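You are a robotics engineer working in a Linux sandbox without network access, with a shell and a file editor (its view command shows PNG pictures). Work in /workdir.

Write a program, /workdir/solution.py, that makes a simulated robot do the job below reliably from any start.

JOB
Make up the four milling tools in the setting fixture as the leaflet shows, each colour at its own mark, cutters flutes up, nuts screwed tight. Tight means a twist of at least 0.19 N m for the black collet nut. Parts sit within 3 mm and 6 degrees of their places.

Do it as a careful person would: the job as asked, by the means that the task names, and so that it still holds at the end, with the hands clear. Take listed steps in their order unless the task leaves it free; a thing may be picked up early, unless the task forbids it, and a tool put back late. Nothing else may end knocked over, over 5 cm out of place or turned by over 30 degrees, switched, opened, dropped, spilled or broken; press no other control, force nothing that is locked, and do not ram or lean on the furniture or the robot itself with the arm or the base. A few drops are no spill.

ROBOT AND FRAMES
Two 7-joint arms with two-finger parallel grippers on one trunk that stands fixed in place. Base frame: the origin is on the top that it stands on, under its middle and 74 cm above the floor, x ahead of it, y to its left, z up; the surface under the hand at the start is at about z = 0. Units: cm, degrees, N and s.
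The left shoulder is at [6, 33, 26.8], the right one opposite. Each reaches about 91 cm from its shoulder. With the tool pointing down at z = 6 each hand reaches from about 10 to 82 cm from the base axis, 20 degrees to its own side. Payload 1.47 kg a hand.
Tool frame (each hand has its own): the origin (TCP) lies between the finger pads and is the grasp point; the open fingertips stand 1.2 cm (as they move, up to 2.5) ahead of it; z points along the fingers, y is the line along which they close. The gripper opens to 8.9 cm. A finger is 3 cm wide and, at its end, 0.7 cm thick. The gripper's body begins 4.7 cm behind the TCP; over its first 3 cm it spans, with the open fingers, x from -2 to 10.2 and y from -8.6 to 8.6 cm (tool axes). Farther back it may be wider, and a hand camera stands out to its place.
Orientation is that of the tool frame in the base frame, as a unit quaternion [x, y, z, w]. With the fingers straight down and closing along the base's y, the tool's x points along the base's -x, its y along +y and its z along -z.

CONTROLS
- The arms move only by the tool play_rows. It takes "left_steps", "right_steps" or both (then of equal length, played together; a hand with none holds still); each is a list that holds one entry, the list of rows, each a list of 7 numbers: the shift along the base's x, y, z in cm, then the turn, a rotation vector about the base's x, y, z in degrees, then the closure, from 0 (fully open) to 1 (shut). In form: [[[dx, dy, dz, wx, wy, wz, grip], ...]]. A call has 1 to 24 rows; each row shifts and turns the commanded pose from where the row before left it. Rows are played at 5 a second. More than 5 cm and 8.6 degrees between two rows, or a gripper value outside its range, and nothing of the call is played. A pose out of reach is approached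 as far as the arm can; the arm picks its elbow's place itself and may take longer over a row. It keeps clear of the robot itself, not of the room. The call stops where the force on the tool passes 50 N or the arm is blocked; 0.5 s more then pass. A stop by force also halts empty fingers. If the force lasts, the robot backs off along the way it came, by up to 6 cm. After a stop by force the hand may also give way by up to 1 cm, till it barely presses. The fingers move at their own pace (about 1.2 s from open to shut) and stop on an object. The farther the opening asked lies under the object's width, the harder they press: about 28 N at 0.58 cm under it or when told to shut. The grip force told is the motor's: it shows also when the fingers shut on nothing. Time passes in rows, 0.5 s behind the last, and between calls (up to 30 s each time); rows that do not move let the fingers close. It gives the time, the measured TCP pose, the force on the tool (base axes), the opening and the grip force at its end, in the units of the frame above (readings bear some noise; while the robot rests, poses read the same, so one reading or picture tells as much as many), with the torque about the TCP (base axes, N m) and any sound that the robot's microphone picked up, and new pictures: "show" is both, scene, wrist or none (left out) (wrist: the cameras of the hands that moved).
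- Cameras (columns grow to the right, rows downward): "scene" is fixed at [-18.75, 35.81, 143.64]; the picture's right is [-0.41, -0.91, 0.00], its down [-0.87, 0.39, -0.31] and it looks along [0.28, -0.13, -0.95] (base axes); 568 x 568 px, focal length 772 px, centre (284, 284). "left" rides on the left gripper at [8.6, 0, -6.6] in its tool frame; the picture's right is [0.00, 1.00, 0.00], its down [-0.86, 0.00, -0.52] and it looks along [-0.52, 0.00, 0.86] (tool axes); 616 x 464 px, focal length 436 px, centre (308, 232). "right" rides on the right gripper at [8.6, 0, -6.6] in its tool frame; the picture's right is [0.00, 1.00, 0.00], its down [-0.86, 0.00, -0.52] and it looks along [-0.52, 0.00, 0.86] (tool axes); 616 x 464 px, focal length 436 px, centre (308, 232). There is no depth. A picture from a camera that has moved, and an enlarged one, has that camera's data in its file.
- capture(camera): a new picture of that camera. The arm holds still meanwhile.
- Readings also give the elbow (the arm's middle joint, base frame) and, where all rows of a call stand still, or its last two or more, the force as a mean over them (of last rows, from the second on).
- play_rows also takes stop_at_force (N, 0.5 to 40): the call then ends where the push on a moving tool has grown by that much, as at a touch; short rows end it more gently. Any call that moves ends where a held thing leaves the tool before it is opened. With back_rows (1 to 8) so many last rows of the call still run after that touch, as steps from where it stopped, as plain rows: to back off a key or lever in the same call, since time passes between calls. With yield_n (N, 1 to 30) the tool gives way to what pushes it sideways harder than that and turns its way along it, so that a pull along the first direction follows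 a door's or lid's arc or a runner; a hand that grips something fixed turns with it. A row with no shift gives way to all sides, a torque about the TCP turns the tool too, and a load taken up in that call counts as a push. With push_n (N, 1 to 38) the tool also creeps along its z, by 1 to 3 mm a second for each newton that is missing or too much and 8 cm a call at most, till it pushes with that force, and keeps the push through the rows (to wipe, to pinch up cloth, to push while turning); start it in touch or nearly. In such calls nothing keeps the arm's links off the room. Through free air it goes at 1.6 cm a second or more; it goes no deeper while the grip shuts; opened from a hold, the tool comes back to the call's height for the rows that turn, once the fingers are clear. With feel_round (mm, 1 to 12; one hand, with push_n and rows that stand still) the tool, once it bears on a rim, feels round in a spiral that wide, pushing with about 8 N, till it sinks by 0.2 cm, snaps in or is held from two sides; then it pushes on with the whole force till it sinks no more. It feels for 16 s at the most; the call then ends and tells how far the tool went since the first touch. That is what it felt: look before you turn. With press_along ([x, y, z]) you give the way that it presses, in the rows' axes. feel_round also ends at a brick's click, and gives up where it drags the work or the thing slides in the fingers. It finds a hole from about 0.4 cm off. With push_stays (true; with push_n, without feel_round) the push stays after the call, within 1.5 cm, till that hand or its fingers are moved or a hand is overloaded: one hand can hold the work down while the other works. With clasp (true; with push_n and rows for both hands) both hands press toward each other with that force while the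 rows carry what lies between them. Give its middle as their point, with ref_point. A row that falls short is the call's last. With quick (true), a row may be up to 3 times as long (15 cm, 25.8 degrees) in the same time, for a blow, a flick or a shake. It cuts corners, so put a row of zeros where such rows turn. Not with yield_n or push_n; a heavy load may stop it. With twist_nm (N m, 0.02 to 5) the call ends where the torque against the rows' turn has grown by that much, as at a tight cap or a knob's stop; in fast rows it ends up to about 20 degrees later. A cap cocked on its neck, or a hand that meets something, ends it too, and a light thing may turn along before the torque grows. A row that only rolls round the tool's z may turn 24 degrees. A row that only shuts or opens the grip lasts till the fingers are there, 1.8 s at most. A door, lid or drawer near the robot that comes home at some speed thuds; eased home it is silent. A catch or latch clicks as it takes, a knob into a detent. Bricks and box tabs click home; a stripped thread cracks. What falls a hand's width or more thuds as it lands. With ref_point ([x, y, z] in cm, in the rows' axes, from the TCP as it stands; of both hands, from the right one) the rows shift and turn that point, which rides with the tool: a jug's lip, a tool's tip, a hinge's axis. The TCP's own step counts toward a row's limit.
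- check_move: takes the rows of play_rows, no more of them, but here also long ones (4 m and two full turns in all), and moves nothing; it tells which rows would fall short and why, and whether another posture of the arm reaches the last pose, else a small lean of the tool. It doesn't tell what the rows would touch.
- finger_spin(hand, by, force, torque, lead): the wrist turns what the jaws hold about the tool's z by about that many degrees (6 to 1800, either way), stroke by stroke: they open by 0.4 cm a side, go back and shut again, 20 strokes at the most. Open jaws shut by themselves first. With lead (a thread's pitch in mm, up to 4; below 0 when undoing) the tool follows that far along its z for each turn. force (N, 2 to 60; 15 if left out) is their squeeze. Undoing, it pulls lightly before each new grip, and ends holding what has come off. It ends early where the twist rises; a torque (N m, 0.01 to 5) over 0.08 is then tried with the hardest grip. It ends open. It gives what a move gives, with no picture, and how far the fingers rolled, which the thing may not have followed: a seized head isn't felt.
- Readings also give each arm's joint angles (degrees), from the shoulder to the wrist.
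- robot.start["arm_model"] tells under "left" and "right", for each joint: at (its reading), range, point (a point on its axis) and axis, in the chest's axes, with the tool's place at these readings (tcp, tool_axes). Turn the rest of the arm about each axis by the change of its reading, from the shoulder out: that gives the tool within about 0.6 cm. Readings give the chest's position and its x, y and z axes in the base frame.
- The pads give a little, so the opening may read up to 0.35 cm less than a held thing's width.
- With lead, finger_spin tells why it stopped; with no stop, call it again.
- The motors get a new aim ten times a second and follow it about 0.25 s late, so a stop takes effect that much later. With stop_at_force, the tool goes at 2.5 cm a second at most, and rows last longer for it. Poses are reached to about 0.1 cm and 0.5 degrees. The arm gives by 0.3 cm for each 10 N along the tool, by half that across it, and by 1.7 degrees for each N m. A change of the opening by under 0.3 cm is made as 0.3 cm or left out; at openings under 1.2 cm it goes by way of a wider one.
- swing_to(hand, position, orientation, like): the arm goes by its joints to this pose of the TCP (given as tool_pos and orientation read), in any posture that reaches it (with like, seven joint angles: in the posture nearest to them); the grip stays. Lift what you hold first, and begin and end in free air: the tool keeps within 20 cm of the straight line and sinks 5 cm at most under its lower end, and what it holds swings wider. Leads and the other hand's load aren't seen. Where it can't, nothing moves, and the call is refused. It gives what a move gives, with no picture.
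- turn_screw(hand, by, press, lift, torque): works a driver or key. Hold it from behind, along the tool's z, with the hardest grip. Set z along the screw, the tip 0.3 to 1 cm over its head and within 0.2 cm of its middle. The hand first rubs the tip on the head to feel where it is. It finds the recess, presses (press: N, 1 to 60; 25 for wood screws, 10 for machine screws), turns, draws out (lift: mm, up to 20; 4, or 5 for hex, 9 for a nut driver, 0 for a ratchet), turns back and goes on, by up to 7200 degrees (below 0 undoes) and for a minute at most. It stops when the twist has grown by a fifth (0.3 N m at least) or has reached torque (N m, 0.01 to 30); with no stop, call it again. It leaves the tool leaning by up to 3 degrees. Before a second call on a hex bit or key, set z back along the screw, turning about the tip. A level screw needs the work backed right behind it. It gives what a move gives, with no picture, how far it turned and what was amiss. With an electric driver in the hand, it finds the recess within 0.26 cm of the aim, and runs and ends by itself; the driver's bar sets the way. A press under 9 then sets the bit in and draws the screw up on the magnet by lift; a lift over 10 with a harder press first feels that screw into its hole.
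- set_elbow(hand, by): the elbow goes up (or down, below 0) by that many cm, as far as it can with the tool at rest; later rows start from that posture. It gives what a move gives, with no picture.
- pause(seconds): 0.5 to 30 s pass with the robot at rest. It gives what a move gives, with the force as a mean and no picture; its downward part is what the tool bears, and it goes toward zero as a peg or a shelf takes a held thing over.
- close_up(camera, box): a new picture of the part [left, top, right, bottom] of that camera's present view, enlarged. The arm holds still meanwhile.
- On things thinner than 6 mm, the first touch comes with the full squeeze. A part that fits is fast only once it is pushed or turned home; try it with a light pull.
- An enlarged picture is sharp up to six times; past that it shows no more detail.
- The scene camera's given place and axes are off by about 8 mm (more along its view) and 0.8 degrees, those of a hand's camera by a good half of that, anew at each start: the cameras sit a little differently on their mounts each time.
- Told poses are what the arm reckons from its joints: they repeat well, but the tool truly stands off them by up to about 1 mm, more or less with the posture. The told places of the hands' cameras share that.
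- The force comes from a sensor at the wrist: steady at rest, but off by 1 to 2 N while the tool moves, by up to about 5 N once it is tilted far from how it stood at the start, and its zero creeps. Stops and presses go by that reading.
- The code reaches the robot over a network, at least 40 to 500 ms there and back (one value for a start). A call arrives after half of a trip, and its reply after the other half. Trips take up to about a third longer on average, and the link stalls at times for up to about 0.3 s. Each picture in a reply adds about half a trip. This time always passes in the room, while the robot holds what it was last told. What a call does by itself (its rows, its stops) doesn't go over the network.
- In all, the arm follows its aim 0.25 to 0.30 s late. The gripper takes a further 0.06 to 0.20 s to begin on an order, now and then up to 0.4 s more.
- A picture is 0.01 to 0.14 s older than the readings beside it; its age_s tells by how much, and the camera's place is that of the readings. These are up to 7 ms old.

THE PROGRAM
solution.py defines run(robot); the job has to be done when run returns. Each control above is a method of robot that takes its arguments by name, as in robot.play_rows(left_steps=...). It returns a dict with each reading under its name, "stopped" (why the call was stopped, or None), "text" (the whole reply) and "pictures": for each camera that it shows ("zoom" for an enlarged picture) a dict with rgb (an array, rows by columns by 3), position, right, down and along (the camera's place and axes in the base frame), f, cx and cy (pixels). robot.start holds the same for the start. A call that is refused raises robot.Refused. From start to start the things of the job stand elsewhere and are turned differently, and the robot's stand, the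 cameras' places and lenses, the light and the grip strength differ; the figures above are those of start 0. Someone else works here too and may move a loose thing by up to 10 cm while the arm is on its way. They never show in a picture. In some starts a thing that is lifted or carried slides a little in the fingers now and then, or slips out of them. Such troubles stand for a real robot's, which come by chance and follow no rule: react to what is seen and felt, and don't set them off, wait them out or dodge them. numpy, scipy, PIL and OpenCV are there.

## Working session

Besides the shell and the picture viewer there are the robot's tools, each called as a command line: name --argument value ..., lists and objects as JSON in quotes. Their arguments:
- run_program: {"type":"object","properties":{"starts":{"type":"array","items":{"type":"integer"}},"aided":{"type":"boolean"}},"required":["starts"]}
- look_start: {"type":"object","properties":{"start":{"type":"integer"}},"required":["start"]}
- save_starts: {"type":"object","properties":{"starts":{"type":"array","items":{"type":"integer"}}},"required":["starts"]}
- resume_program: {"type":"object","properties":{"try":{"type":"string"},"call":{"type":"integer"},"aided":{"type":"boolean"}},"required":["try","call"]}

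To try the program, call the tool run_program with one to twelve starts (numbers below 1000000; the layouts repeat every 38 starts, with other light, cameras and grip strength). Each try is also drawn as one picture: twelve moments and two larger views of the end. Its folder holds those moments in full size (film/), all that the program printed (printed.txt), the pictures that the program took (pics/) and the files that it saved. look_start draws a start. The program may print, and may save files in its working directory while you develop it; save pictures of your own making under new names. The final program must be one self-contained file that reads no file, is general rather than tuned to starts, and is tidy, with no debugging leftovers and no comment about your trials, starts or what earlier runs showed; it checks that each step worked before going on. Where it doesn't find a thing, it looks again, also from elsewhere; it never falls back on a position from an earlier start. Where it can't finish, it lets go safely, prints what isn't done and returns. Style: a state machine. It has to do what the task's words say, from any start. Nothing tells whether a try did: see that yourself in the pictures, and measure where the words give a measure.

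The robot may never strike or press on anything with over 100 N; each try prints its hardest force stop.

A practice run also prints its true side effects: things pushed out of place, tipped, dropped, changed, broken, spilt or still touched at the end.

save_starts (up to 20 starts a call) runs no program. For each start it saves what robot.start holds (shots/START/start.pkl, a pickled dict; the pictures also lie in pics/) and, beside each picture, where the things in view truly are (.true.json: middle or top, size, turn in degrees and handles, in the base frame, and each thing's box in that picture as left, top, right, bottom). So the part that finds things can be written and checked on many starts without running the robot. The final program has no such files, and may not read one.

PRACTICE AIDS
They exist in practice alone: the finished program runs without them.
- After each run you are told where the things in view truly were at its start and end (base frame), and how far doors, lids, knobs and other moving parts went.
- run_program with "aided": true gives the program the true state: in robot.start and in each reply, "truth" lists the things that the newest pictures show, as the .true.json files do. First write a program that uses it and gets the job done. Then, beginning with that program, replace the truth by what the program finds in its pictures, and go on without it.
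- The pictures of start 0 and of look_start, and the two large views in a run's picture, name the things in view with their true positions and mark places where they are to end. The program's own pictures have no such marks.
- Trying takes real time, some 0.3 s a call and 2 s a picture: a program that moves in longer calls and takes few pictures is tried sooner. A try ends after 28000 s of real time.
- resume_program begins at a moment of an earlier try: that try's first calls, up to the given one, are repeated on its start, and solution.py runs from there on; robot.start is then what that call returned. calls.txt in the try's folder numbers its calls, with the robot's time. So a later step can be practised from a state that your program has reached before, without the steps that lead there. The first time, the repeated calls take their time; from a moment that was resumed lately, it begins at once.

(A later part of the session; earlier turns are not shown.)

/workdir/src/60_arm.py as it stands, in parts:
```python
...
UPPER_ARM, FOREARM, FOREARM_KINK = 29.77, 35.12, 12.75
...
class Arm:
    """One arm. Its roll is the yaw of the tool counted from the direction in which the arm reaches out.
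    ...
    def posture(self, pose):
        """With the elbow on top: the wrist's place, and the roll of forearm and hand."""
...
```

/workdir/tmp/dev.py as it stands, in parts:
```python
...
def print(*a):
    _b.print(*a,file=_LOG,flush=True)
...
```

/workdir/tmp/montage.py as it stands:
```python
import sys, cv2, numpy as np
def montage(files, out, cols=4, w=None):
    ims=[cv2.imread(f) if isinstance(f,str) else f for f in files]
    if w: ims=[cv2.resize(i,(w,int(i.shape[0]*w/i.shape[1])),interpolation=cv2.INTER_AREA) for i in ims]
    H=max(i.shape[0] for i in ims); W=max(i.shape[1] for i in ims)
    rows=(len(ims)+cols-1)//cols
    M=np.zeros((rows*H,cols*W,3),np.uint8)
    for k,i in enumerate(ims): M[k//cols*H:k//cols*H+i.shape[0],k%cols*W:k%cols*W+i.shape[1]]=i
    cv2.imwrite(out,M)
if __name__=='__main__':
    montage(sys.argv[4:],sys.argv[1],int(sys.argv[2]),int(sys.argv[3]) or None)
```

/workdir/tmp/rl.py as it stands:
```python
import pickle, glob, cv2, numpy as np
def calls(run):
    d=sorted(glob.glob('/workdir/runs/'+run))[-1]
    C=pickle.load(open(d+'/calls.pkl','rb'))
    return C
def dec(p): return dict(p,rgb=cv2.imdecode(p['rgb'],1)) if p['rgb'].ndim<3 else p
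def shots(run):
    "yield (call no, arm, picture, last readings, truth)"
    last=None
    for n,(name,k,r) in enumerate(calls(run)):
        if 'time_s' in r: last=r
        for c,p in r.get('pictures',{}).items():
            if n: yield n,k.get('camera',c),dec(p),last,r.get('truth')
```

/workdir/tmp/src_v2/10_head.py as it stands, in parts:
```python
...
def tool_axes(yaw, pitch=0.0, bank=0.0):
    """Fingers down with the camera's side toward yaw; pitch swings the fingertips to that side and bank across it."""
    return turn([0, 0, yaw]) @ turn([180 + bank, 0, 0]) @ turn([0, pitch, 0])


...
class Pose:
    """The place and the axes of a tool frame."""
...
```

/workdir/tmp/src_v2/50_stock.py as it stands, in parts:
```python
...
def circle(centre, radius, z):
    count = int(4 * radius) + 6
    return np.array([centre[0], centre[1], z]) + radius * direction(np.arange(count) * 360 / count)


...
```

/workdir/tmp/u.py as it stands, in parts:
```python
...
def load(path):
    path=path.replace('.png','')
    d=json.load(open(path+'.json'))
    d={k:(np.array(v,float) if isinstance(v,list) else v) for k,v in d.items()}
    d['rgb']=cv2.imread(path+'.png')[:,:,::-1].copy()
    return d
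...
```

```bash
cd /workdir; cat > tmp/e1.py <<'E'
import pickle,glob,numpy as np,sys
c=pickle.load(open('runs/040_start276/calls.pkl','rb'))
for n in (186,187,189,190,256,258,261,383):
    r=c[n][2]
    if 'left_elbow' in r: print(n,r['left_elbow'],r['left_tool_pos'],r['left_joint angles'])
p=c[0][2]['pictures']['scene']; print(p['position'],p['along'])
del c
import re
# most rearward elbow per run, from the logs
for d in sorted(glob.glob('runs/03[5-9]_*')+glob.glob('runs/040_*')):
    out={}
    for l in open(d+'/log.txt'):
        m=re.match(r'  #(\d+) \S+ ([lr]) \S+ (\S+) .* j (\S+)',l)
        if m:
            j=np.radians([float(x) for x in m[4].split(',')]); s=1 if m[2]=='l' else -1
            az=-s*j[0]
            e=29.77*np.sin(j[1]+np.radians(10.3))
            x=6+e*np.cos(az)
            if x<out.get(m[2],(99,))[0]: out[m[2]]=(round(x,1),round(s*33+e*np.sin(az),1),m[1])
    print(d,int(d.split('start')[1])%38,out)
E
python3 tmp/e1.py
```

```text
187 [-22.3, 30.72, 35.6] [20.55, 41.47, 20.8] [-11.1, -80.9, -37.3, 166.2, -15.5, 86.1, -74.1]
189 [-23.0, 32.69, 33.6] [20.5, 41.49, 20.76] [-7.2, -84.5, -39.9, 166.1, -19.1, 87.7, -68.9]
190 [-1.9, 33.71, 55.5] [24.99, 65.97, 38.03] [-16.3, -22.9, -33.9, 110.0, -12.5, 89.3, -17.7]
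256 [13.0, 11.03, 45.51] [15.52, 54.2, 31.11] [-101.7, -59.9, 27.0, 143.1, 14.6, 88.8, 60.6]
258 [12.99, 11.02, 45.6] [15.52, 54.21, 31.11] [-101.7, -59.9, 27.0, 143.1, 14.6, 88.8, 60.5]
261 [-0.5, 24.33, 54.5] [37.52, 5.32, 26.13] [-28.3, -24.5, 60.8, 121.8, 21.6, 72.1, 95.1]
383 [-22.31, 30.19, 35.6] [20.17, 41.57, 20.2] [-12.1, -80.8, -37.7, 166.8, -16.2, 86.3, -73.5]
[95.64 52.14 86.43] [-0.4953 -0.489  -0.718 ]
runs/035_start163 11 {'l': (np.float64(-14.2), np.float64(32.3), '20'), 'r': (np.float64(-21.1), np.float64(-33.0), '721')}
runs/035_start165 13 {'r': (np.float64(-19.9), np.float64(-30.7), '364'), 'l': (np.float64(-13.4), np.float64(40.8), '97')}
runs/035_start168 16 {'r': (np.float64(-16.4), np.float64(-38.2), '343'), 'l': (np.float64(-13.1), np.float64(42.3), '100')}
runs/035_start172 20 {'r': (np.float64(-22.4), np.float64(-25.4), '547'), 'l': (np.float64(-14.0), np.float64(53.7), '88')}
runs/035_start183 31 {'r': (np.float64(-15.6), np.float64(-26.0), '63'), 'l': (np.float64(-15.2), np.float64(39.1), '348')}
runs/035_start222 32 {'l': (np.float64(-21.9), np.float64(32.5), '184'), 'r': (np.float64(-17.5), np.float64(-26.7), '192')}
runs/035_start228 0 {'l': (np.float64(-18.0), np.float64(23.8), '327'), 'r': (np.float64(-15.7), np.float64(-29.6), '255')}
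runs/035_start231 3 {'l': (np.float64(-17.0), np.float64(33.0), '94'), 'r': (np.float64(-14.4), np.float64(-18.2), '36')}
runs/035_start234 6 {'l': (np.float64(-15.3), np.float64(19.1), '223'), 'r': (np.float64(-13.6), np.float64(-30.2), '163')}
runs/035_start240 12 {'l': (np.float64(-14.9), np.float64(31.9), '135'), 'r': (np.float64(-15.2), np.float64(-41.1), '34')}
runs/036_start163 11 {'l': (np.float64(-7.8), np.float64(36.7), '2'), 'r': (np.float64(-2.0), np.float64(-30.1), '7')}
runs/037_start163 11 {'l': (np.float64(-7.4), np.float64(36.3), '2'), 'r': (np.float64(-2.0), np.float64(-30.1), '7')}
runs/038_start163 11 {'l': (np.float64(-7.8), np.float64(36.7), '2'), 'r': (np.float64(-2.0), np.float64(-30.1), '7')}
runs/039_start163 11 {'l': (np.float64(-14.2), np.float64(32.3), '20'), 'r': (np.float64(-16.0), np.float64(-27.5), '325')}
runs/039_start165 13 {'r': (np.float64(-14.1), np.float64(-30.9), '204'), 'l': (np.float64(-13.3), np.float64(41.2), '94')}
runs/039_start172 20 {'r': (np.float64(-16.0), np.float64(-24.1), '63'), 'l': (np.float64(-14.3), np.float64(29.4), '111')}
runs/039_start236 8 {'l': (np.float64(-14.2), np.float64(32.6), '20'), 'r': (np.float64(-16.9), np.float64(-42.7), '323')}
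runs/039_start238 10 {'r': (np.float64(-13.6), np.float64(-30.2), '31'), 'l': (np.float64(-18.3), np.float64(48.8), '268')}
runs/039_start244 16 {'r': (np.float64(-19.9), np.float64(-43.5), '415'), 'l': (np.float64(-15.3), np.float64(19.1), '664')}
runs/039_start256 28 {'l': (np.float64(-14.2), np.float64(32.6), '20'), 'r': (np.float64(-17.6), np.float64(-41.6), '404')}
runs/039_start259 31 {'l': (np.float64(-14.0), np.float64(53.7), '96'), 'r': (np.float64(-19.7), np.float64(-24.2), '379')}
runs/039_start261 33 {'r': (np.float64(-15.0), np.float64(-40.6), '204'), 'l': (np.float64(-16.8), np.float64(45.1), '321')}
runs/039_start265 37 {'l': (np.float64(-14.2), np.float64(32.3), '20'), 'r': (np.float64(-14.3), np.float64(-22.2), '388')}
runs/040_start267 1 {'l': (np.float64(-23.6), np.float64(29.9), '499'), 'r': (np.float64(-19.9), np.float64(-30.7), '813')}
runs/040_start270 4 {'l': (np.float64(-21.7), np.float64(40.4), '925'), 'r': (np.float64(-19.4), np.float64(-27.6), '1155')}
runs/040_start275 9 {'l': (np.float64(-23.7), np.float64(32.0), '132'), 'r': (np.float64(-21.1), np.float64(-27.2), '694')}
runs/040_start276 10 {'r': (np.float64(-19.8), np.float64(-39.0), '673'), 'l': (np.float64(-22.4), np.float64(29.5), '189')}
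runs/040_start280 14 {'l': (np.float64(-19.0), np.float64(19.1), '758'), 'r': (np.float64(-21.2), np.float64(-24.2), '755')}
runs/040_start285 19 {'l': (np.float64(-19.8), np.float64(27.0), '280'), 'r': (np.float64(-21.2), np.float64(-20.9), '659')}
runs/040_start289 23 {'l': (np.float64(-20.2), np.float64(33.5), '865'), 'r': (np.float64(-17.1), np.float64(-21.7), '498')}
runs/040_start295 29 {'l': (np.float64(-22.5), np.float64(24.3), '837'), 'r': (np.float64(-21.4), np.float64(-21.4), '861')}
```

```bash
cd /workdir; cat > tmp/e2.py <<'E'
import pickle,numpy as np,cv2
c=pickle.load(open('runs/040_start276/calls.pkl','rb'))
ims=[]
pts=[np.array(p,float) for p in ((-22.3,30.7,35.6),(-22.3,30.7,27),(13,11,45.5),(6,33,26.8))]
sc=[(n,r[2]['pictures']['scene']) for n,r in enumerate(c) if 'scene' in r[2].get('pictures',{})]
print([n for n,_ in sc])
for n,p in (sc[0],sc[-1]):
    im=cv2.imdecode(p['rgb'],1)[...,::-1].copy()
    for q in pts:
        d=q-p['position']; z=d@p['along']; u,v=p['cx']+p['f']*(d@p['right'])/z,p['cy']+p['f']*(d@p['down'])/z
        cv2.circle(im,(int(u),int(v)),4,(0,0,255),1); print(u,v)
    ims.append(cv2.resize(im[:340,228:],None,fx=2,fy=2))
cv2.imwrite('tmp/o.png',np.hstack(ims))
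E
python3 tmp/e2.py; grep leaflet runs/040_start276/log.txt | head -30
```

```text
[0, 70, 257, 459, 471, 566, 609, 630, 650, 681, 728, 787, 821, 903, 944]
579.1390710683279 128.1781228531517
562.8047945649329 161.4856795620193
430.45801637899757 108.53803953373315
519.1706374523296 217.53460287014238
579.1390710683279 128.1781228531517
562.8047945649329 161.4856795620193
430.45801637899757 108.53803953373315
519.1706374523296 217.53460287014238
 leaflet [ 2.770e+01  1.000e-01 -1.876e+02] 1.25 None
 leaflet [ 2.710e+01  1.000e-01 -1.841e+02] 1.34 None
 leaflet [  27.5   -0.  -183.9] 1.03 1.09
 leaflet [  28.1    2.4 -185.1] 0.59 0.68
 leaflet [  28.1    2.  -186.1] 0.93 0.54
 leaflet [  28.1    0.4 -186.1] 0.47 0.41
 leaflet [  28.1   -0.3 -184.9] 0.88 0.71
 leaflet [  24.     1.1 -196.9] 0.41 0.32
 leaflet [  28.5    1.6 -185.1] 0.43 0.13
 leaflet [  31.1   -5.  -155.7] 0.06 0.0
 leaflet [  11.8  -18.  -183.1] 0.4 0.0
 leaflet [  26.6    2.  -192.1] 0.06 0.0
 leaflet [  11.6   18.  -178.1] 0.28 0.0
 leaflet [  28.1    0.4 -185.1] 0.88 0.68
 leaflet [  28.5    1.  -183.3] 0.47 0.38
 leaflet [  28.5    0.7 -184.7] 0.82 0.22
 leaflet [  33.    -1.1 -203.3] 0.26 0.5
 leaflet [  28.5   -0.  -186.3] 1.01 1.4
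 leaflet [  25.5    1.4 -194.1] 0.38 0.35
 leaflet [  28.1    1.1 -190.3] 0.43 0.5
 leaflet [  31.8   -5.5 -156.1] 0.06 0.0
 leaflet [  11.6  -18.  -182.9] 0.38 0.0
 leaflet [  24.     2.  -204.1] 0.12 0.0
 leaflet [  11.6   18.  -178.1] 0.25 0.0
 leaflet [  27.9    1.  -182.9] 0.85 1.26
 leaflet [  28.5    0.6 -187.3] 0.47 0.47
 leaflet [  15.6   20.  -161.1] 0.32 0.53
 leaflet [  28.7    0.6 -188.5] 0.91 1.12
 leaflet [  28.5    1.9 -186.1] 0.79 0.97
 leaflet [  27.     1.4 -185.3] 0.5 0.41
```

View /workdir/tmp/o.png

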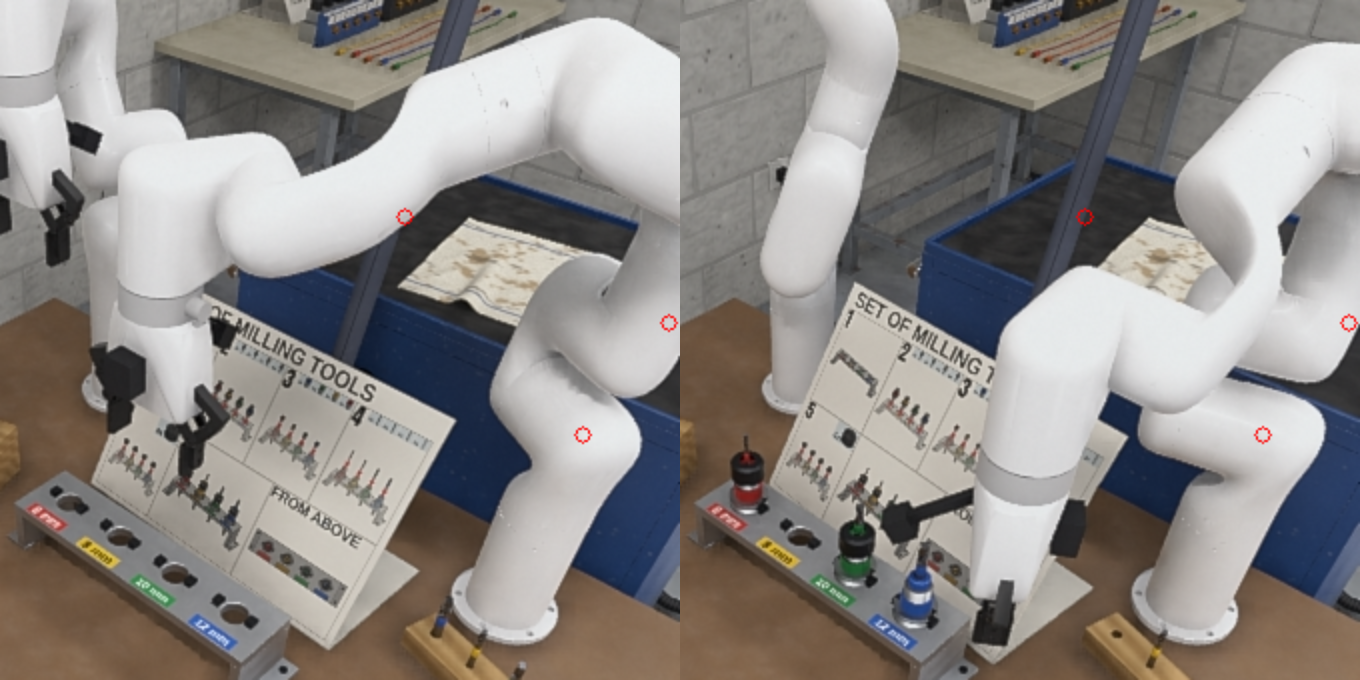

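```bash
cd /workdir; cat tmp/build.sh; cat tmp/ed.py; cat tmp/a4.py; cat tmp/h2.py; cat tmp/sm.py; cat tmp/mkres.py; sed -n 1,40p tmp/lib.py
```

```text
#!/bin/bash
# build.sh final | dev [extra patch files]
cd /workdir
if [ "$1" = final ]; then cat src/*.py | grep -v '# DEV$' > solution.py
else shift; cat src/*.py tmp/dev.py "$@" > solution.py; fi
python3 -m py_compile solution.py && wc -l solution.py; rm -rf __pycache__
def sub(name,*pairs):
    import glob
    f=glob.glob('/workdir/src/%s*'%name)[0]; s=open(f).read()
    for a,b in zip(pairs[::2],pairs[1::2]):
        assert s.count(a)==1,(name,s.count(a),a[:80])
        s=s.replace(a,b)
    open(f,'w').write(s)
def between(name,start,end,new):
    import glob
    f=glob.glob('/workdir/src/%s*'%name)[0]; s=open(f).read()
    assert s.count(start)==1,(start,s.count(start))
    i=s.index(start); j=s.index(end,i) if end else len(s)
    open(f,'w').write(s[:i]+new+s[j:])
from lib import *
import sys
class L: latest={'chest position':[0,0,26.8]}
def bench_at(run,n):
    V=views(run); x=[y for y in V if y['n']<=n][-1]; first=[y for y in V if y['loose']][0]
    C=calls(run); ctx=[r['ctx'] for _,_,r in C[n+1:] if 'ctx' in r][0]
    b=Bench(); b.fixture=x['fixture']; b.leaflet=x['leaflet']; b.fitted={k:P(q) for k,q in ctx['fitted'].items()}
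    b.racks=[rack_top([p for p in first['loose'] if p.kind==k]) for k in KINDS[:3]]
    for q in ctx['loose']: b.add(P(q))
    arms=[Arm(L,n) for n in('left','right')]
    for a in arms: a.fixture=b.fixture
    return b,arms,ctx['kind'],ctx['colour']
f=lambda D:'%3d %s %5.1f %3.0f>%3.0f b%d h%.1f w%.1f %s'%(len(D),D[0].arm.name[0],D[0].cost,D[0].grip.pitch,attitude(D[0].put)[1],D[0].grip.bank,D[0].grip.hold,D[0].grip.width,'A'*D[0].grip.aslant+'o'*abs(D[0].grip.offset>0 or D[0].grip.offset<0)) if D else '  NONE             '
def show(b,arms,p,st):
    t=time.time(); pl=Planner(arms,b,p,st); D=sorted(pl.direct(p),key=lambda q:q.cost)
    R=sorted(pl.stopovers(False) or pl.stopovers(True),key=lambda q:q.cost) if not D or D[0].cost>9 else None
    print(p.colour[0]+p.kind[:3],'%3.0f'%p.tilt,'fl %4.1f'%p.floor,'%5.1f%5.0f'%tuple(b.fixture.to_local(p.middle)[:2]),'%4.0f'%heading(p.axis),f(D),'' if R is None else '| '+f(R)+' %.0fs'%(time.time()-t),flush=True)
if __name__=='__main__':
  for run,n in (('026_start125',362),('026_start125',450),('026_start129',888),('026_start131',820),('026_start130',745)):
    b,arms,k,c=bench_at(run,n)
    for p in b.loose:
        if p.kind==k and p.colour in (c,'black'): show(b,arms,p,c)
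from lib import *
from lay import things
import sys,os,re
class L: latest={'chest position':[0,0,26.8]}
W=pickle.load(open('worlds.pkl','rb')) if os.path.exists('worlds.pkl') else {}
for d in sorted(glob.glob('../runs/*'),reverse=True):
    s=int(d.split('start')[1])%38
    if s in W or not os.path.exists(d+'/calls.pkl'): continue
    try: cal=calls(os.path.basename(d))[0][2].get('cal')
    except Exception: continue
    if cal and cal.get('leaflet') and cal['left'][2]: W[s]=(cal['left'][2],cal['leaflet'])
pickle.dump(W,open('worlds.pkl','wb'))
def world(s):
    b=Bench(); b.fixture=Fixture(*W[s][0]); b.leaflet=Frame(*W[s][1])
    b.loose=[replace(p,floor=p.shape.rack,slot=p.slot if p.kind=='holder' else None) for p in map(tpart,things(s)) if p]
    b.racks=[rack_top([p for p in b.loose if p.kind==k]) for k in KINDS[:3] if any(p.kind==k for p in b.loose)]
    arms=[Arm(L,n) for n in('left','right')]
    for a in arms: a.fixture=b.fixture
    return b,arms
if __name__=='__main__':
  print(len(W),sorted(set(range(38))-set(W)))
  for s in sorted(W):
    b,arms=world(s); o='%2d'%s
    for k,c in product(KINDS,COLOURS):
        st=seat(b.fixture,k,c); P=sorted([p for p in b.loose if (p.kind,p.colour)==(k,st.colour)],key=lambda p:flat_distance(p.foot,st.foot))
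        if P:
            D=sorted(Planner(arms,b,P[0],c).direct(P[0]),key=lambda q:q.cost); b.forget(P[0])
            if not D: o+=' %s%s NONE'%(c[0],k[:2])
            elif D[0].cost>3: q=D[0]; o+=' %s%s %s %.0f r%.0f %.0f/%.0f>%.0f;'%(c[0],k[:2],q.arm.name[0],q.cost,flat_distance(P[0].foot,q.arm.base),wrap(q.grip.yaw-q.arm.azimuth(P[0].foot)),q.grip.pitch,wrap(attitude(q.put)[0]-q.arm.azimuth(st.foot)))
        b.fitted[k,c]=st
        if k=='nut':
            w=min(free_sweep(a,b,c) for a in arms)
            if w[2]-w[1]<150: o+=' SWEEP %s %.0f'%(c[0],w[2]-w[1])
    print(o,flush=True)
"sm.py pattern: one line per step that had trouble"
import sys,glob,re
for d in sorted(glob.glob('/workdir/runs/'+sys.argv[1])):
    print('==',d[-12:]); cur=None; n=0; S={}; swings=0; odd=[]
    for l in open(d+'/log.txt'):
        l=l.rstrip()
        if l.startswith('  #'):
            n=l.split()[0]; swings+='swing_to' in l
            m=re.search(r'(leant on.*?N|passed its limit at \d+|blocked|REFUSED.*|heard: (?!thud)\w+)',l)
            if m: odd.append(n+' '+m.group(1)[:60])
            continue
        if l.startswith(' STATE'):
            w=l.split()
            if w[1]!='CHOOSE': cur=S.setdefault((w[2],w[3]),dict(ev=[],bad=False,n=n))
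            continue
        if cur is None or l.startswith(('REAL','All four')): continue
        e=cur['ev']; num=lambda s:[float(x) for x in re.findall(r'-?\d+\.?\d*',s)]
        if l.startswith(('Not done','CRASH')) or 'Error' in l: odd.append(l[:110])
        elif not l.startswith(' '):
            cur['bad']=True
            t=re.sub(r'the (\w+ (holder|collet|cutter|nut)|\w+ hand) ?|did not get there: |stopped in row \d+ \(\w+ hand\): ','',l)
            e.append('X' if 'CHAOS' in l else n+' !'+t[:42])
        elif l.startswith(' truth') and 'nut' not in l: v=num(l); e.append('(%.0f,%.0f,%.0f t%.0f)'%(v[0],v[1],v[2],v[4]))
        elif l.startswith(' plan'):
            v=num(l.split('cost')[1]); e.append('%s%.0f h%.1f w%.1f p%.0f%s>%s'%('L' if 'left' in l else 'R',v[0],v[1],v[2],v[4],'b%.0f'%v[5] if v[5] else '','lay' if len(v)>9 else '%.0f'%v[7]) if cur['bad'] else '')
        elif l.startswith(' held'): e.append('i')
        elif l.startswith(' proud'): e.append('pr%.1f'%num(l)[0])
    for k,c in S.items():
        if c['bad'] or 'i' in c['ev']: print(c['n'],k[1][0]+k[0][:3],' '.join(c['ev']).strip()[:int(sys.argv[2]) if len(sys.argv)>2 else 330])
    print(n,'swings',swings,*odd[:8],sep='; ')
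"mkres.py run:call ... -> p_res.py restores the job's beliefs in a resumed run"
from rl import *
import sys,base64
S={}
for a in sys.argv[1:]:
    run,n=a.split(':'); n=int(n); C=calls(run)
    t=[r for _,_,r in C[:n+1] if 'time_s' in r][-1]['time_s']
    ctx=[r['ctx'] for _,_,r in C[n+1:] if 'ctx' in r][0]; first=[r['ctx'] for _,_,r in C if r.get('ctx',{}).get('loose')][0]
    S[t]=(C[0][2]['cal'],ctx,first['loose']); print(a,t,ctx['kind'],ctx['colour'],ctx['state'])
open('p_res.py','w').write('''import base64 as _64
_S=_pickle.loads(_64.b64decode(%r))
def survey(s):
    t=s.arm.link.latest['time_s']; cal,ctx,first=_S[min(_S,key=lambda k:abs(k-t))]; b=s.bench
    for a in s.arms: a.camera.mount,a.camera.gains=cal[a.name][:2]; a.fixture=Fixture(*cal[a.name][2])
    b.fixture=s.arms[0].fixture; b.leaflet=Frame(*cal['leaflet']); b.fitted={k:Part(*q,7.8) for k,q in ctx['fitted'].items()}
    b.racks=[rack_top([Part(*p) for p in first if p[0]==k]) for k in KINDS[:3]]
    for q in ctx['loose']: b.add(Part(*q))
    s.tight={c for k,c in b.fitted if k=='nut' and c!=ctx['colour']}
    s.arm=min(s.arms,key=lambda a:a.pose.position[2]+abs(a.pose.position[1]))
    return State.CHOOSE
Job.survey=survey
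'''%base64.b64encode(pickle.dumps(S)))
import glob as _g
for _f in sorted(_g.glob('/workdir/src/*.py')): exec(compile(open(_f).read(),_f,'exec'))
from rl import *
from montage import montage
import time
np.set_printoptions(suppress=True,linewidth=170,precision=2)
def tpart(t):
    n=t['name'].split(); k=n[-1]; c=n[0]
    if k not in KINDS: return None
    p=upright(k,c,t['centre'],t["centre"][2]-shape_of(k,c).length/2,0.)
    return replace(p,slot=direction(float(t['yaw'])))
def overlay(v,parts,scale=1,crop=None):
    im=cv2.resize(v.rgb[...,::-1],None,fx=scale,fy=scale,interpolation=cv2.INTER_CUBIC)
    for p in parts:
        for q in v.project(p.outline(v.eye)[0] if isinstance(p,Part) else p)*scale-.5: cv2.circle(im,tuple(np.round(np.clip(q,-999,9999)*8).astype(int)),5,(255,0,255),-1,cv2.LINE_AA,3)
    if crop: im=cv2.getRectSubPix(im,(crop,crop),tuple(float(a) for a in v.project(parts[0].middle)*scale))
    return im
def P(t): return t and Part(*t)
def views(run):
    "list of dict(n,name,view,ctx,truth parts,r)"
    C=calls(run); cal=C[0][2]['cal']; cams={}; out=[]
    for a in ('left','right'):
        cams[a]=Camera(); cams[a].mount,cams[a].gains=cal[a][:2]
    for n,(name,k,r) in enumerate(C):
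        for c,p in r.get('pictures',{}).items():
            if n and c in cams and 'time_s' in r:
                x=dict(r['ctx'],n=n,r=r,cam=c,run=run,fixture=cal[c][2] and Fixture(*cal[c][2]),leaflet=cal['leaflet'] and Frame(*cal['leaflet']))
                x['view']=View(dec(p),cams[c],np.array(r[c+'_tool_pos']),r[c+'_width'])
                x['state']=x['state'][-1] if x['state'] else ''
                x['part']=P(x['part']); x['held']=P(x['held']); x['fitted']={k:P(v) for k,v in x['fitted'].items()}; x['loose']=[P(v) for v in x['loose']]
                x['truth']=[p for p in map(tpart,r.get('truth') or []) if p]
                out.append(x)
    return out
def crop(v,point,half,size=240,mask=None,parts=(),text=''):
    c=v.project(point); h=half*v.scale_at(point); k=size/(2*h)
    M=np.array([[k,0,size/2-k*(c[0]-.5)-.5],[0,k,size/2-k*(c[1]-.5)-.5]])
    im=cv2.warpAffine(np.ascontiguousarray(v.rgb[...,::-1]),M,(size,size),flags=cv2.INTER_CUBIC)
    if mask:
        m=cv2.warpAffine(v.mask(mask),M,(size,size),flags=cv2.INTER_NEAREST)
        cv2.drawContours(im,cv2.findContours(m,cv2.RETR_LIST,cv2.CHAIN_APPROX_NONE)[0],-1,(255,255,0),1)
```

```bash
cd /workdir/tmp; cat > e3.py <<'E'
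from lib import *
import re,collections
class L: latest={'chest position':[0,0,26.8]}
A={'l':Arm(L,'left'),'r':Arm(L,'right')}
def elbow(a,pose):
    reach=a.posture(pose)[0]-a.shoulder; s=np.linalg.norm(reach)
    el=np.arcsin(reach[2]/s)+np.arccos(np.clip((s*s+UPPER_ARM**2-FOREARM**2)/(2*s*UPPER_ARM),-1,1))
    return np.degrees(el)-90
R=collections.defaultdict(list)
for d in sorted(glob.glob('../runs/035_*')+glob.glob('../runs/039_*')+glob.glob('../runs/040_*')):
    st=''
    for l in open(d+'/log.txt'):
        if l.startswith(' STATE'): st=l.split()[1]
        m=re.match(r'  #(\d+) \d+ ([lr]) \S+ (\S+) yp (\S+) .* j (\S+)',l)
        if m:
            f=lambda s:np.array([float(x) for x in s.split(',')])
            j=f(m[5]); p=Pose(f(m[3]),tool_axes(*f(m[4])))
            if abs(j[4])<120: R[st].append((elbow(A[m[2]],p),-j[1]-10.3,abs(j[2])))
for k,v in R.items():
    v=np.array(v); print(k,len(v),'model',np.percentile(v[:,0],[50,80,90,95,99,100]).round(),'real',np.percentile(v[:,1],[50,80,90,95,99,100]).round(),'j3',np.percentile(v[:,2],[50,90,99]).round())
v=np.array(R['SEARCH']+R['SURVEY'])
for lo in range(20,70,5):
    w=v[(v[:,0]>lo)&(v[:,0]<lo+5)]
    if len(w): print(lo,len(w),np.percentile(w[:,1],[0,50,90,100]).round())
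E
python3 e3.py
```

```text
SURVEY 802 model [ 8. 22. 31. 34. 40. 42.] real [14. 35. 41. 48. 58. 76.] j3 [ 28.  56. 102.]
APPROACH 1948 model [ 8. 22. 38. 42. 48. 64.] real [10. 31. 42. 47. 58. 86.] j3 [ 16.  48. 129.]
GRASP 2265 model [-3. 10. 19. 29. 42. 48.] real [ 3. 19. 31. 40. 49. 86.] j3 [ 23.  59. 130.]
CARRY 747 model [ 1. 27. 32. 40. 41. 52.] real [ 8. 32. 40. 43. 69. 87.] j3 [ 29.  64. 118.]
INSERT 1337 model [-2. 21. 30. 36. 40. 46.] real [ 6. 29. 38. 42. 48. 56.] j3 [ 31.  66. 125.]
RELEASE 842 model [-0. 23. 32. 38. 40. 46.] real [ 7. 29. 36. 41. 46. 56.] j3 [ 30.  63. 120.]
SCREW 2479 model [11. 26. 36. 36. 37. 43.] real [14. 36. 43. 50. 60. 64.] j3 [ 26.  51. 121.]
RECOVER 363 model [ 6. 32. 35. 40. 43. 61.] real [14. 38. 43. 44. 53. 87.] j3 [ 27.  58. 119.]
SEARCH 2264 model [12. 36. 45. 53. 58. 64.] real [18. 44. 55. 62. 71. 90.] j3 [21. 47. 83.]
FINISH 43 model [ 8.  8. 27. 29. 40. 42.] real [20. 30. 42. 44. 48. 50.] j3 [37. 52. 52.]
INSPECT 483 model [ 8. 12. 30. 36. 45. 54.] real [12. 41. 53. 59. 68. 87.] j3 [ 31.  70. 131.]
LAY_DOWN 77 model [-21. -10.   6.   8.  21.  21.] real [-24.  15.  34.  81.  83.  84.] j3 [ 29.  92. 111.]
20 179 [20. 28. 50. 89.]
25 173 [25. 31. 53. 90.]
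30 222 [30. 35. 43. 81.]
35 157 [35. 41. 55. 81.]
40 115 [-84.  46.  59.  90.]
45 96 [45. 51. 62. 79.]
50 79 [50. 60. 69. 80.]
55 48 [56. 62. 66. 71.]
60 13 [61. 64. 70. 71.]
```

```bash
cd /workdir; grep -l set_elbow runs/*/log.txt 2>/dev/null | head; grep -h set_elbow runs/*/log.txt | head -5 | cut -c1-250; python3 tmp/sm.py '040_start270' 600; python3 tmp/sm.py '040_start275' 400
```

```text
runs/012_start0/log.txt
runs/012_start10/log.txt
runs/013_start102/log.txt
runs/013_start103/log.txt
runs/013_start104/log.txt
runs/015_start105/log.txt
runs/015_start106/log.txt
runs/015_start107/log.txt
runs/015_start108/log.txt
runs/015_start109/log.txt
  #26 set_elbow l 90.5 29.89,17.02,19.07 yp 72.2,0.4 F 0,-0.5,0 Tz 0.01 w 8.88 0.0 j 26,-35,7,154,4,61,102 left hand out of reach, approached as far as the arm can: row 1
  #41 set_elbow l 118.9 29.05,28.44,18.3 yp -89.4,-0.3 F 0.3,-0.5,0 Tz 0.0 w 5.56 0.1 j 26,-50,-13,163,-11,67,-68 left hand out of reach, approached as far as the arm can: row 1
  #100 set_elbow r 232.7 30.38,-62.03,37.98 yp -29.5,-0.4 F 0.1,-0.3,0 Tz 0.0 w 8.88 0.0 j -6,-23,-34,110,-13,90,-8 right hand out of reach, approached as far as the arm can: row 1
  #115 set_elbow r 265.4 34.74,-45.01,27.58 yp -80.6,0.0 F 0.3,-0.3,0.1 Tz 0.0 w 8.88 0.1 j -2,-34,-16,139,-10,75,67 right hand out of reach, approached as far as the arm can: row 1
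  #123 set_elbow r 283.4 34.76,-44.92,27.57 yp -79.9,-0.1 F 0.4,-0.1,0.1 Tz 0.0 w 8.83 0.0 j -6,-34,-13,139,-8,75,65 right hand out of reach, approached as far as the arm can: row 1
== 040_start270
#57 yhol X (51,25,3 t102) L8 h7.9 w5.4 p5b-25>-70 i pr1.6 #112 !release: is not seen in its place (29,20,8 t0) L0 h9.5 w3.6 p0>-0 pr-0.0
#138 ghol X (51,29,2 t75) L6 h7.9 w5.0 p5>-70 i pr2.0 #193 !release: is not seen in its place (29,10,8 t0) R0 h9.5 w3.6 p0>0 pr-0.0
#221 bhol i pr0.7
#245 rcol X (48,20,1 t82) L7 h3.3 w2.5 p24>-60 i pr1.1
#307 gcol X (29,10,12 t0)
#326 bcol X (29,2,12 t0)
#347 rcut X (34,18,0 t90) L27 h4.0 w8.0 p-30>lay #390 !grasp: the fingers did not close on  (34,14,0 t90) L24 h4.0 w8.0 p-30>lay L7 h6.0 w0.6 p-0>-90 i pr-0.4 i pr-0.6 i pr3.1 i pr3.5 i pr-0.5 i pr-0.2 #494 !release: is not seen in its place (32,22,8 t90) L19 h0.4 w0.6 p-20>lay #526 !grasp: the force on the tool changed by as (32,22,8 t90) R19 h0.4 w0.6 p20>lay L8 h6.0 w0.6 p-1>-90 i pr-0.5 i pr-0.2 #602 !release: is not seen in its place (40,26,0 t90) L9 h6.0 w0.6 p-20>70 i pr-0.0
#649 ycut X (52,-17,0 t90) R18 h4.0 w0.8 p40>lay L8 h6.0 w0.8 p10>-80 i pr3.4 i pr3.4 i pr3.4 i pr3.4 i pr3.5 i pr3.4 #802 !insert: does not go in (29,20,20 t3) L8 h6.0 w0.8 p-30>60 #822 !grasp: the fingers did not close on  (52,35,0 t90) L8 h6.0 w0.8 p10>-80 i pr3.4 i pr3.5 i pr3.4 i pr3.4 i pr3.4 i pr3.4 #890 !insert: does not go in (30,20,20 t2) L8 h6.0 w0.8 p-30>60 i pr0.0
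#931 gcut X (34,6,0 t90) L22 h4.0 w8.0 p-30>lay L8 h6.0 w1.0 p0>-90 i pr0.0 #1020 !release: is not seen in its place (29,11,15 t0)
#1034 bcut X (29,2,15 t0)
#1056 rnut X
#1076 ynut X L0 h1.3 w4.2 p-0>0 pr0.0
#1119 gnut #1130 !carry: has left the fingers L0 h1.3 w4.2 p0>-0 pr-0.0
#1186; swings; 10
== 040_start275
#57 yhol X (18,30,2 t75) L29 h7.9 w5.4 p-25b-25>lay L4 h7.9 w5.0 p-34>40 i pr2.0 #137 !release: is not seen in its place (29,20,8 t0) R0 h9.5 w3.6 p-0>-0 pr0.0
#165 ghol X (41,24,2 t75) R10 h7.9 w5.2 p25b-14>-50 i pr2.0 #224 !release: is not seen in its place (29,10,8 t0) R0 h9.5 w3.6 p0>-0 pr0.0
#265 rcol X (32,-22,2 t0) L0 h2.7 w2.5 p0>-0 pr0.0
#312 ycol X (29,20,12 t0)
#334 gcol X (29,11,12 t0)
#371 rcut X (33,24,0 t90) #407 !approach: no hand can take to its place (33,24,0 t90) #422 !approach: no hand can take to its place (33,24,0 t90) #436 !approach: no hand can take to its place (33,24,0 t90)
#439 ycut X (43,23,0 t90) L14 h6.0 w0.8 p-0>-90 #481 !grasp: the force on the tool changed by as (43,23,0 t90) R16 h4.0 w0.8 p0>lay R9 h6.0 w0.8 p20>-70 i pr0.0
#542 gcut X (29,11,15 t0)
#561 bcut X (39,-4,1 t90) R9 h6.0 w1.2 p10>-80 i pr0.0
#623 ynut i pr0.1
#647 gnut X R4 h1.3 w4.2 p-30>-30 pr0.1
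#714 bnut #719 !approach: is no longer where it was R2 h1.3 w4.2 p-20>-20 pr0.0
#764; swings; 11; Not done: red cutter not fitted, red nut not fitted, red nut not tight
```

```bash
cd /workdir; awk '/#44[4-9] /,/#468 /' runs/040_start270/log.txt | grep -v check_move | cut -c1-175 | head -50; echo; awk '/#722 /,/#760 /' runs/040_start270/log.txt | grep -v "check_move\|^  #[0-9]* [0-9]* r" | cut -c1-175 | head -50
```

```text
  #444 8 l 1064.5 30.84,28.1,23.21 yp -11.2,-59.6 F -4.1,-0.7,-1.6 Tz -0.17 w 0.59 26.6 j -6,10,17,114,-1,116,2
 STATE INSPECT cutter red
  #446 24 r 1070.9 33.34,-4.57,42.04 yp -74.3,-17.4 F -0.5,0.3,0.3 Tz -0.05 w 8.87 0.0 j -47,-44,48,105,50,109,80
  #447 7 r 1073.0 31.41,11.05,41.79 yp -80.2,-19.7 F -0.4,0.7,0.4 Tz -0.05 w 8.87 0.1 j -53,-46,64,91,63,104,103
  #448 10 r 1076.3 31.41,11.27,38.26 yp -80.1,-19.9 F -0.8,0.6,0.5 Tz -0.06 w 8.87 0.1 j -51,-49,65,97,64,100,101
  #449 24 r 1081.9 25.5,-43.2,46.5 yp -43.4,-5.7 F -0.6,0.8,0.3 Tz -0.03 w 8.87 0.1 j -37,-36,4,108,4,114,11
  #450 9 r 1084.4 25.03,-65.93,37.97 yp -30.0,-0.4 F -0.4,0.8,1 Tz -0.03 w 8.87 0.0 j -38,-19,-17,110,-6,88,-24
 station [ 0.02 -0.01 -0.  ] [0.89]
 station [-0.12 -0.05 -0.  ] [0.85]
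 held red cutter [0.36 0.02] [ 0.6 -0. ] [-3.31 -0.05  2.3 ] 42.0 [27.4  28.82 20.61] 42.4
  #451 8 l 1088.2 29.78,28.33,24.25 yp -12.0,-17.4 F -1.4,-0.5,-0.1 Tz -0.01 w 0.59 27.6 j -8,-32,15,141,6,88,-9
 STATE INSERT cutter red
 station [ 0.02 -0.01 -0.  ] [0.89]
  #452 12 l 1091.2 29.84,28.37,21.81 yp -12.0,-17.0 F -1.2,-0.5,-0.3 Tz -0.01 w 0.59 27.2 j -7,-31,15,144,7,83,-10
  #453 8 l 1093.4 29.82,28.35,18.34 yp -12.0,-17.3 F -1.4,-0.2,-0.2 Tz 0.0 w 0.59 27.5 j -7,-29,16,149,7,77,-9
 proud -0.55 False
  #454 8 l 1095.6 29.83,28.32,24.27 yp -11.9,-17.7 F -1.1,-0.7,-0.2 Tz -0.03 w 0.59 27.4 j -7,-32,14,141,6,88,-9
 STATE INSPECT cutter red
  #456 24 r 1101.3 33.6,-2,38.27 yp -75.6,-18.1 F -0.5,0,0.3 Tz -0.06 w 8.87 0.0 j -45,-46,52,110,53,103,83
  #457 7 r 1103.3 31.89,11.04,38.3 yp -80.2,-19.9 F -0.6,0.2,0.4 Tz -0.06 w 8.87 0.0 j -50,-46,66,98,62,98,102
  #458 24 r 1108.8 25.73,-47.88,38.09 yp -39.8,-3.9 F -0.6,0.8,0.3 Tz -0.03 w 8.87 0.1 j -37,-40,-0,125,0,99,3
  #459 5 r 1110.4 24.95,-65.93,38.06 yp -30.3,-0.3 F -0.6,0.8,0.5 Tz -0.03 w 8.87 0.0 j -38,-19,-18,110,-6,89,-24
 station [-0.02 -0.04  0.  ] [0.45]
 station [-0.1  -0.04  0.  ] [0.88]
 held red cutter [0.29 0.01] [0.59 0.2 ] [ 4.44  0.15 -5.13] 61.1 [31.19 27.98 21.48] 60.8
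  #460 10 l 1114.3 30.76,28.11,22.63 yp -11.5,-78.3 F -4.9,-0.8,-1.5 Tz -0.24 w 0.59 27.1 j -5,25,18,106,-2,128,7
 STATE INSERT cutter red
 station [-0.02 -0.04  0.  ] [0.45]
  #461 12 l 1117.5 30.73,28.17,20.36 yp -10.9,-78.3 F -5,-0.7,-0.6 Tz -0.22 w 0.59 27.1 j -5,27,18,107,-2,125,7 stopped in row 12 (left hand): the force on the tool changed by
  #462 17 l 1118.8 30.75,28.17,20.32 yp -10.9,-78.3 F -4.7,-0.9,-1.8 Tz -0.24 w 0.59 27.0 j -5,27,18,107,-2,125,7 stopped in row 4 (left hand): the force on the tool changed b
  #463 2 l 1119.8 30.76,28.16,20.34 yp -10.9,-78.3 F -4.9,-0.9,-1.9 Tz -0.25 w 0.59 27.2 j -5,27,18,107,-2,125,7
 proud 3.15 True
  #464 5 l 1121.4 30.83,28.06,22.55 yp -11.0,-78.6 F -4.9,-1,-2 Tz -0.26 w 0.59 27.0 j -5,26,18,106,-1,128,7
 STATE INSPECT cutter red
  #466 24 r 1127.1 33.76,-2.08,38.3 yp -75.8,-18.1 F -0.4,0.3,0.5 Tz -0.03 w 8.87 0.0 j -44,-44,52,110,52,102,84
  #467 7 r 1129.1 31.99,11.05,38.28 yp -80.6,-19.9 F -0.7,0.3,0.4 Tz -0.06 w 8.87 0.0 j -49,-45,67,98,61,96,102
  #468 24 r 1134.6 25.72,-48,38.03 yp -39.5,-3.8 F -0.4,-0.1,0.8 Tz -0.04 w 8.87 0.0 j -35,-40,-2,125,-0,98,3

 STATE CARRY cutter yellow
 STATE LAY_DOWN cutter yellow
 STATE CHOOSE cutter yellow
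 STATE SEARCH cutter yellow
  #733 20 l 1747.7 41.95,31.78,16.01 yp -115.0,-0.1 F 0.9,0.2,-0.7 Tz 0.02 w 8.84 0.0 j -10,-16,11,145,4,51,-116
  #735 12 l 1750.8 47.92,33.46,15.97 yp -35.2,0.1 F 0.7,0.1,-0.8 Tz 0.01 w 8.84 0.0 j -18,-5,17,134,2,50,-37
  #737 12 l 1754.0 47.42,39.53,16.06 yp 44.5,-0.3 F 0.9,0.2,-0.6 Tz 0.01 w 8.84 0.1 j -24,-4,14,133,1,51,35
  #739 12 l 1757.2 41.2,40.14,16.12 yp 124.8,0.1 F 1,-0.1,-0.7 Tz 0.02 w 8.84 0.0 j -36,-18,24,145,9,52,106
 examine yellow cutter [44.09 35.57  0.42] 90 [0.7  0.67 0.66 0.6 ]
 STATE APPROACH cutter yellow
  #740 1 l 1763.1 41.2,40.14,16.11 yp 124.8,0.1 F 0.9,0.2,-0.6 Tz 0.01 w 1.51 0.1 j -36,-18,24,145,9,52,106
 plan yellow cutter [44.04 31.57  0.42] 90 0.0 left cost 7.9 hold 6.0 w 0.8 [-91.  10.   0.] [-15. -80.   0.] None  
  #742 24 l 1768.8 43.85,37.84,7.43 yp -66.8,9.1 F 1.1,0.3,-0.7 Tz 0.0 w 1.51 0.1 j -10,-1,-0,148,17,32,-91
  #743 5 l 1770.4 44.15,37.59,6.41 yp -90.7,10.1 F 1.5,0,-0.8 Tz -0.03 w 1.51 0.1 j -10,3,-0,144,17,36,-115
 locate yellow cutter 0.67 [ 0.04 -0.04  0.  ]
 STATE GRASP cutter yellow
  #744 10 l 1773.2 44.18,37.55,2.99 yp -90.7,10.1 F 1.2,-0.1,-0.8 Tz -0.02 w 1.51 0.1 j -10,9,0,144,20,30,-118
 locate yellow cutter 0.59 [ 0.04 -0.04  0.  ]
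  #745 1 l 1774.1 44.09,37.53,2.78 yp -91.2,9.9 F 1.3,-0.3,0.1 Tz -0.02 w 1.51 0.1 j -10,9,1,145,20,29,-118
  #746 1 l 1775.5 44.09,37.53,2.77 yp -91.2,9.9 F 1.4,0.1,-0.9 Tz -0.02 w 0.8 27.8 j -10,9,1,145,20,29,-118
  #747 4 l 1777.0 44.19,37.59,4.31 yp -90.7,9.8 F 1.2,0.1,-1.6 Tz -0.03 w 0.8 27.4 j -10,6,0,145,19,32,-117
 STATE CARRY cutter yellow
  #748 22 l 1782.1 31.2,18.77,22.02 yp -15.5,-79.8 F -4.4,-0.9,-2.5 Tz -0.28 w 0.8 27.6 j -4,36,32,98,4,129,22
 firm 0.46
 STATE INSPECT cutter yellow
 station [ 0.58 -0.05 -0.  ] [0.51]
 station [-0.04  0.03  0.  ] [0.88]
 held yellow cutter [0.46 0.02] [0.53 0.13] [-0.12 -0.01  0.54] 6.9 [28.87 19.44 19.99] 6.9
  #753 3 l 1797.6 31.03,18.96,22.35 yp -14.9,-72.8 F -4.3,-0.9,-2.5 Tz -0.26 w 0.8 27.9 j -6,29,32,101,4,125,20
 STATE INSERT cutter yellow
 station [ 0.58 -0.05 -0.  ] [0.51]
  #754 14 l 1801.0 31.62,18.85,20.29 yp -15.6,-72.8 F -4.1,-0.7,-1.4 Tz -0.23 w 0.8 27.9 j -5,32,32,100,2,123,19 stopped in row 14 (left hand): the force on the tool changed b
  #755 2 l 1802.0 31.63,18.84,20.29 yp -15.6,-72.8 F -4.2,-1,-1.6 Tz -0.28 w 0.8 27.9 j -5,32,32,100,2,123,19
 proud 3.38 True
  #756 5 l 1803.6 31.62,18.85,22.28 yp -15.6,-73.1 F -4.5,-0.8,-2.8 Tz -0.27 w 0.8 27.2 j -5,31,32,99,3,126,19
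 STATE INSPECT cutter yellow
```

```bash
cd /workdir; grep -n "^def \|^class " src/30_vision.py; sed -n '/^def find_held/,$p' src/30_vision.py src/50_stock.py | head -70
```

```text
9:class Camera:
17:class View:
118:def pick(image, pixels):
124:def sample(image, pixels):
129:class Edges:
161:def solve(misses, start, spread, tolerance):
169:def climb(score, start, steps, halvings):
189:def draw_paint(view, part):
205:def overlap(view, part, reach):
240:def bare_outline(view, part, others):
250:def part_edges(view, part, reach, others):
254:def likeness(view, part, motions=np.zeros((1, 6)), others=()):
270:def best_motion(views, part, motions, others=()):
280:def level_shifts(reach, spacing=0.1):
284:def sightings(views, kind, colour):
299:def best_pose(views, rivals, freedom=np.ones(6), basis=np.eye(3)):
316:def find_pose(views, kind, colour, point):
325:def find_held(views, held, hold):
336:def fit_part(views, part, spread, basis=np.eye(3), others=(), reaches=(3, 2, 1.5)):
358:def evidence(views, part, reach=0.5):
368:def seeds(view, kind, colour):
380:def find_stored(views, kind, colour, allowed):
393:def distinct(scored, apart):
402:def find_slot(views, holder):
def find_held(views, held, hold):
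    """The part in the fingers of the first view's hand, where it may have slid or swung about the height hold."""
    pose = views[0].pose
    part = pose.to_base(held)
    rivals = [part.moved(-slide * UP, turn(swing * pose.axes[:, 1]), part.at(hold))
              for swing in range(-96, 97, 12) for slide in (0.0, 0.7)]
    alike, found = best_pose(views, rivals, np.array([1, 0.1, 1, 0.1, 1, 0.1]), pose.axes)
    print(" held", part, np.round([likeness(v, part)[0] for v in views], 2), np.round([likeness(v, found)[0] for v in views], 2), (pose.to_tool(found).foot - held.foot).round(2), round(angle_between(part.axis, found.axis), 1), found.at(found.shape.length / 2).round(2), round(found.tilt, 1))  # DEV
    return pose.to_tool(found) if alike > PRESENT else held


def fit_part(views, part, spread, basis=np.eye(3), others=(), reaches=(3, 2, 1.5)):
    """Lays the part's outline on the edges in the views.

    spread tells how far it may shift along and turn about the axes of basis. The others may hide some of it.
    """
    def motion(x):
        return basis @ x[:3], turn(basis @ x[3:]), part.middle

    def carry(points, x):
        shift, rotation, pivot = motion(x)
        return (points - pivot) @ rotation.T + pivot + shift

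    x = np.zeros(6)
    for reach in reaches:
        shift, rotation, pivot = motion(x)
        edges = [part_edges(view, part.moved(*motion(x)), reach, others) for view in views]
        homes = [(e.points - pivot - shift) @ rotation + pivot for e in edges]
        x = solve(lambda x: np.concatenate([e.misses(carry(home, x)) for e, home in zip(edges, homes)]),
                  x, np.array(spread, float), reach / 3)
    return part.moved(*motion(x))


def evidence(views, part, reach=0.5):
    """How strongly the views together speak for the part, and its mean place in those that show it."""
    results = [(agreement, moved) for agreement, moved in (overlap(view, part, reach) for view in views)
               if agreement is not None]
    good = [moved.foot for agreement, moved in results if agreement > 0.3]
    if good:
        part = part.moved(np.median(good, axis=0) - part.foot)
    return sum(max(agreement - 0.25, -0.08) for agreement, _ in results), part


def seeds(view, kind, colour):
    """Pixels at which the view might show such a part."""
    if kind != "nut":
        widest = 1.4 + 2.2 * shape_of(kind, colour).radius
        return [centre for centre, area in view.blobs(colour) if area ** 0.5 < widest * view.scale_at(view.on_level(centre, 9.0))]
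    depth = cv2.distanceTransform(cv2.morphologyEx(view.mask("black"), cv2.MORPH_CLOSE, np.ones((9, 9))), cv2.DIST_L2, 5)
    peaks = ((depth == cv2.dilate(depth, np.ones((25, 25)))) & (depth > 5)).astype(np.uint8)
    centres = cv2.connectedComponentsWithStats(peaks)[3][1:] + 0.5
    return [centre for centre in centres
            if 0.6 < pick(depth, centre) / view.scale_at(view.on_level(centre, 1.5)) < 3.2]


def find_stored(views, kind, colour, allowed):
    """Upright parts of that kind and colour at their storage height, as (evidence, part), the surest first."""
    shape, guesses = shape_of(kind, colour), []
    for view in views:
        for pixel in seeds(view, kind, colour):
            place = view.on_level(pixel, shape.stored + np.mean(shape.painted))
            if allowed(place):
                agreement, guess = overlap(view, upright(kind, colour, place, shape.stored, shape.rack), shape.radius)
                if agreement is not None and agreement > (0.6 if kind == "nut" else 0.3):
                    guesses.append((agreement, guess))
    return distinct([evidence(views, guess) for _, guess in distinct(guesses, 0.5)[:14]], 3.0)


def distinct(scored, apart):
    """Of (score, part) pairs that stand close together, only the best."""
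```

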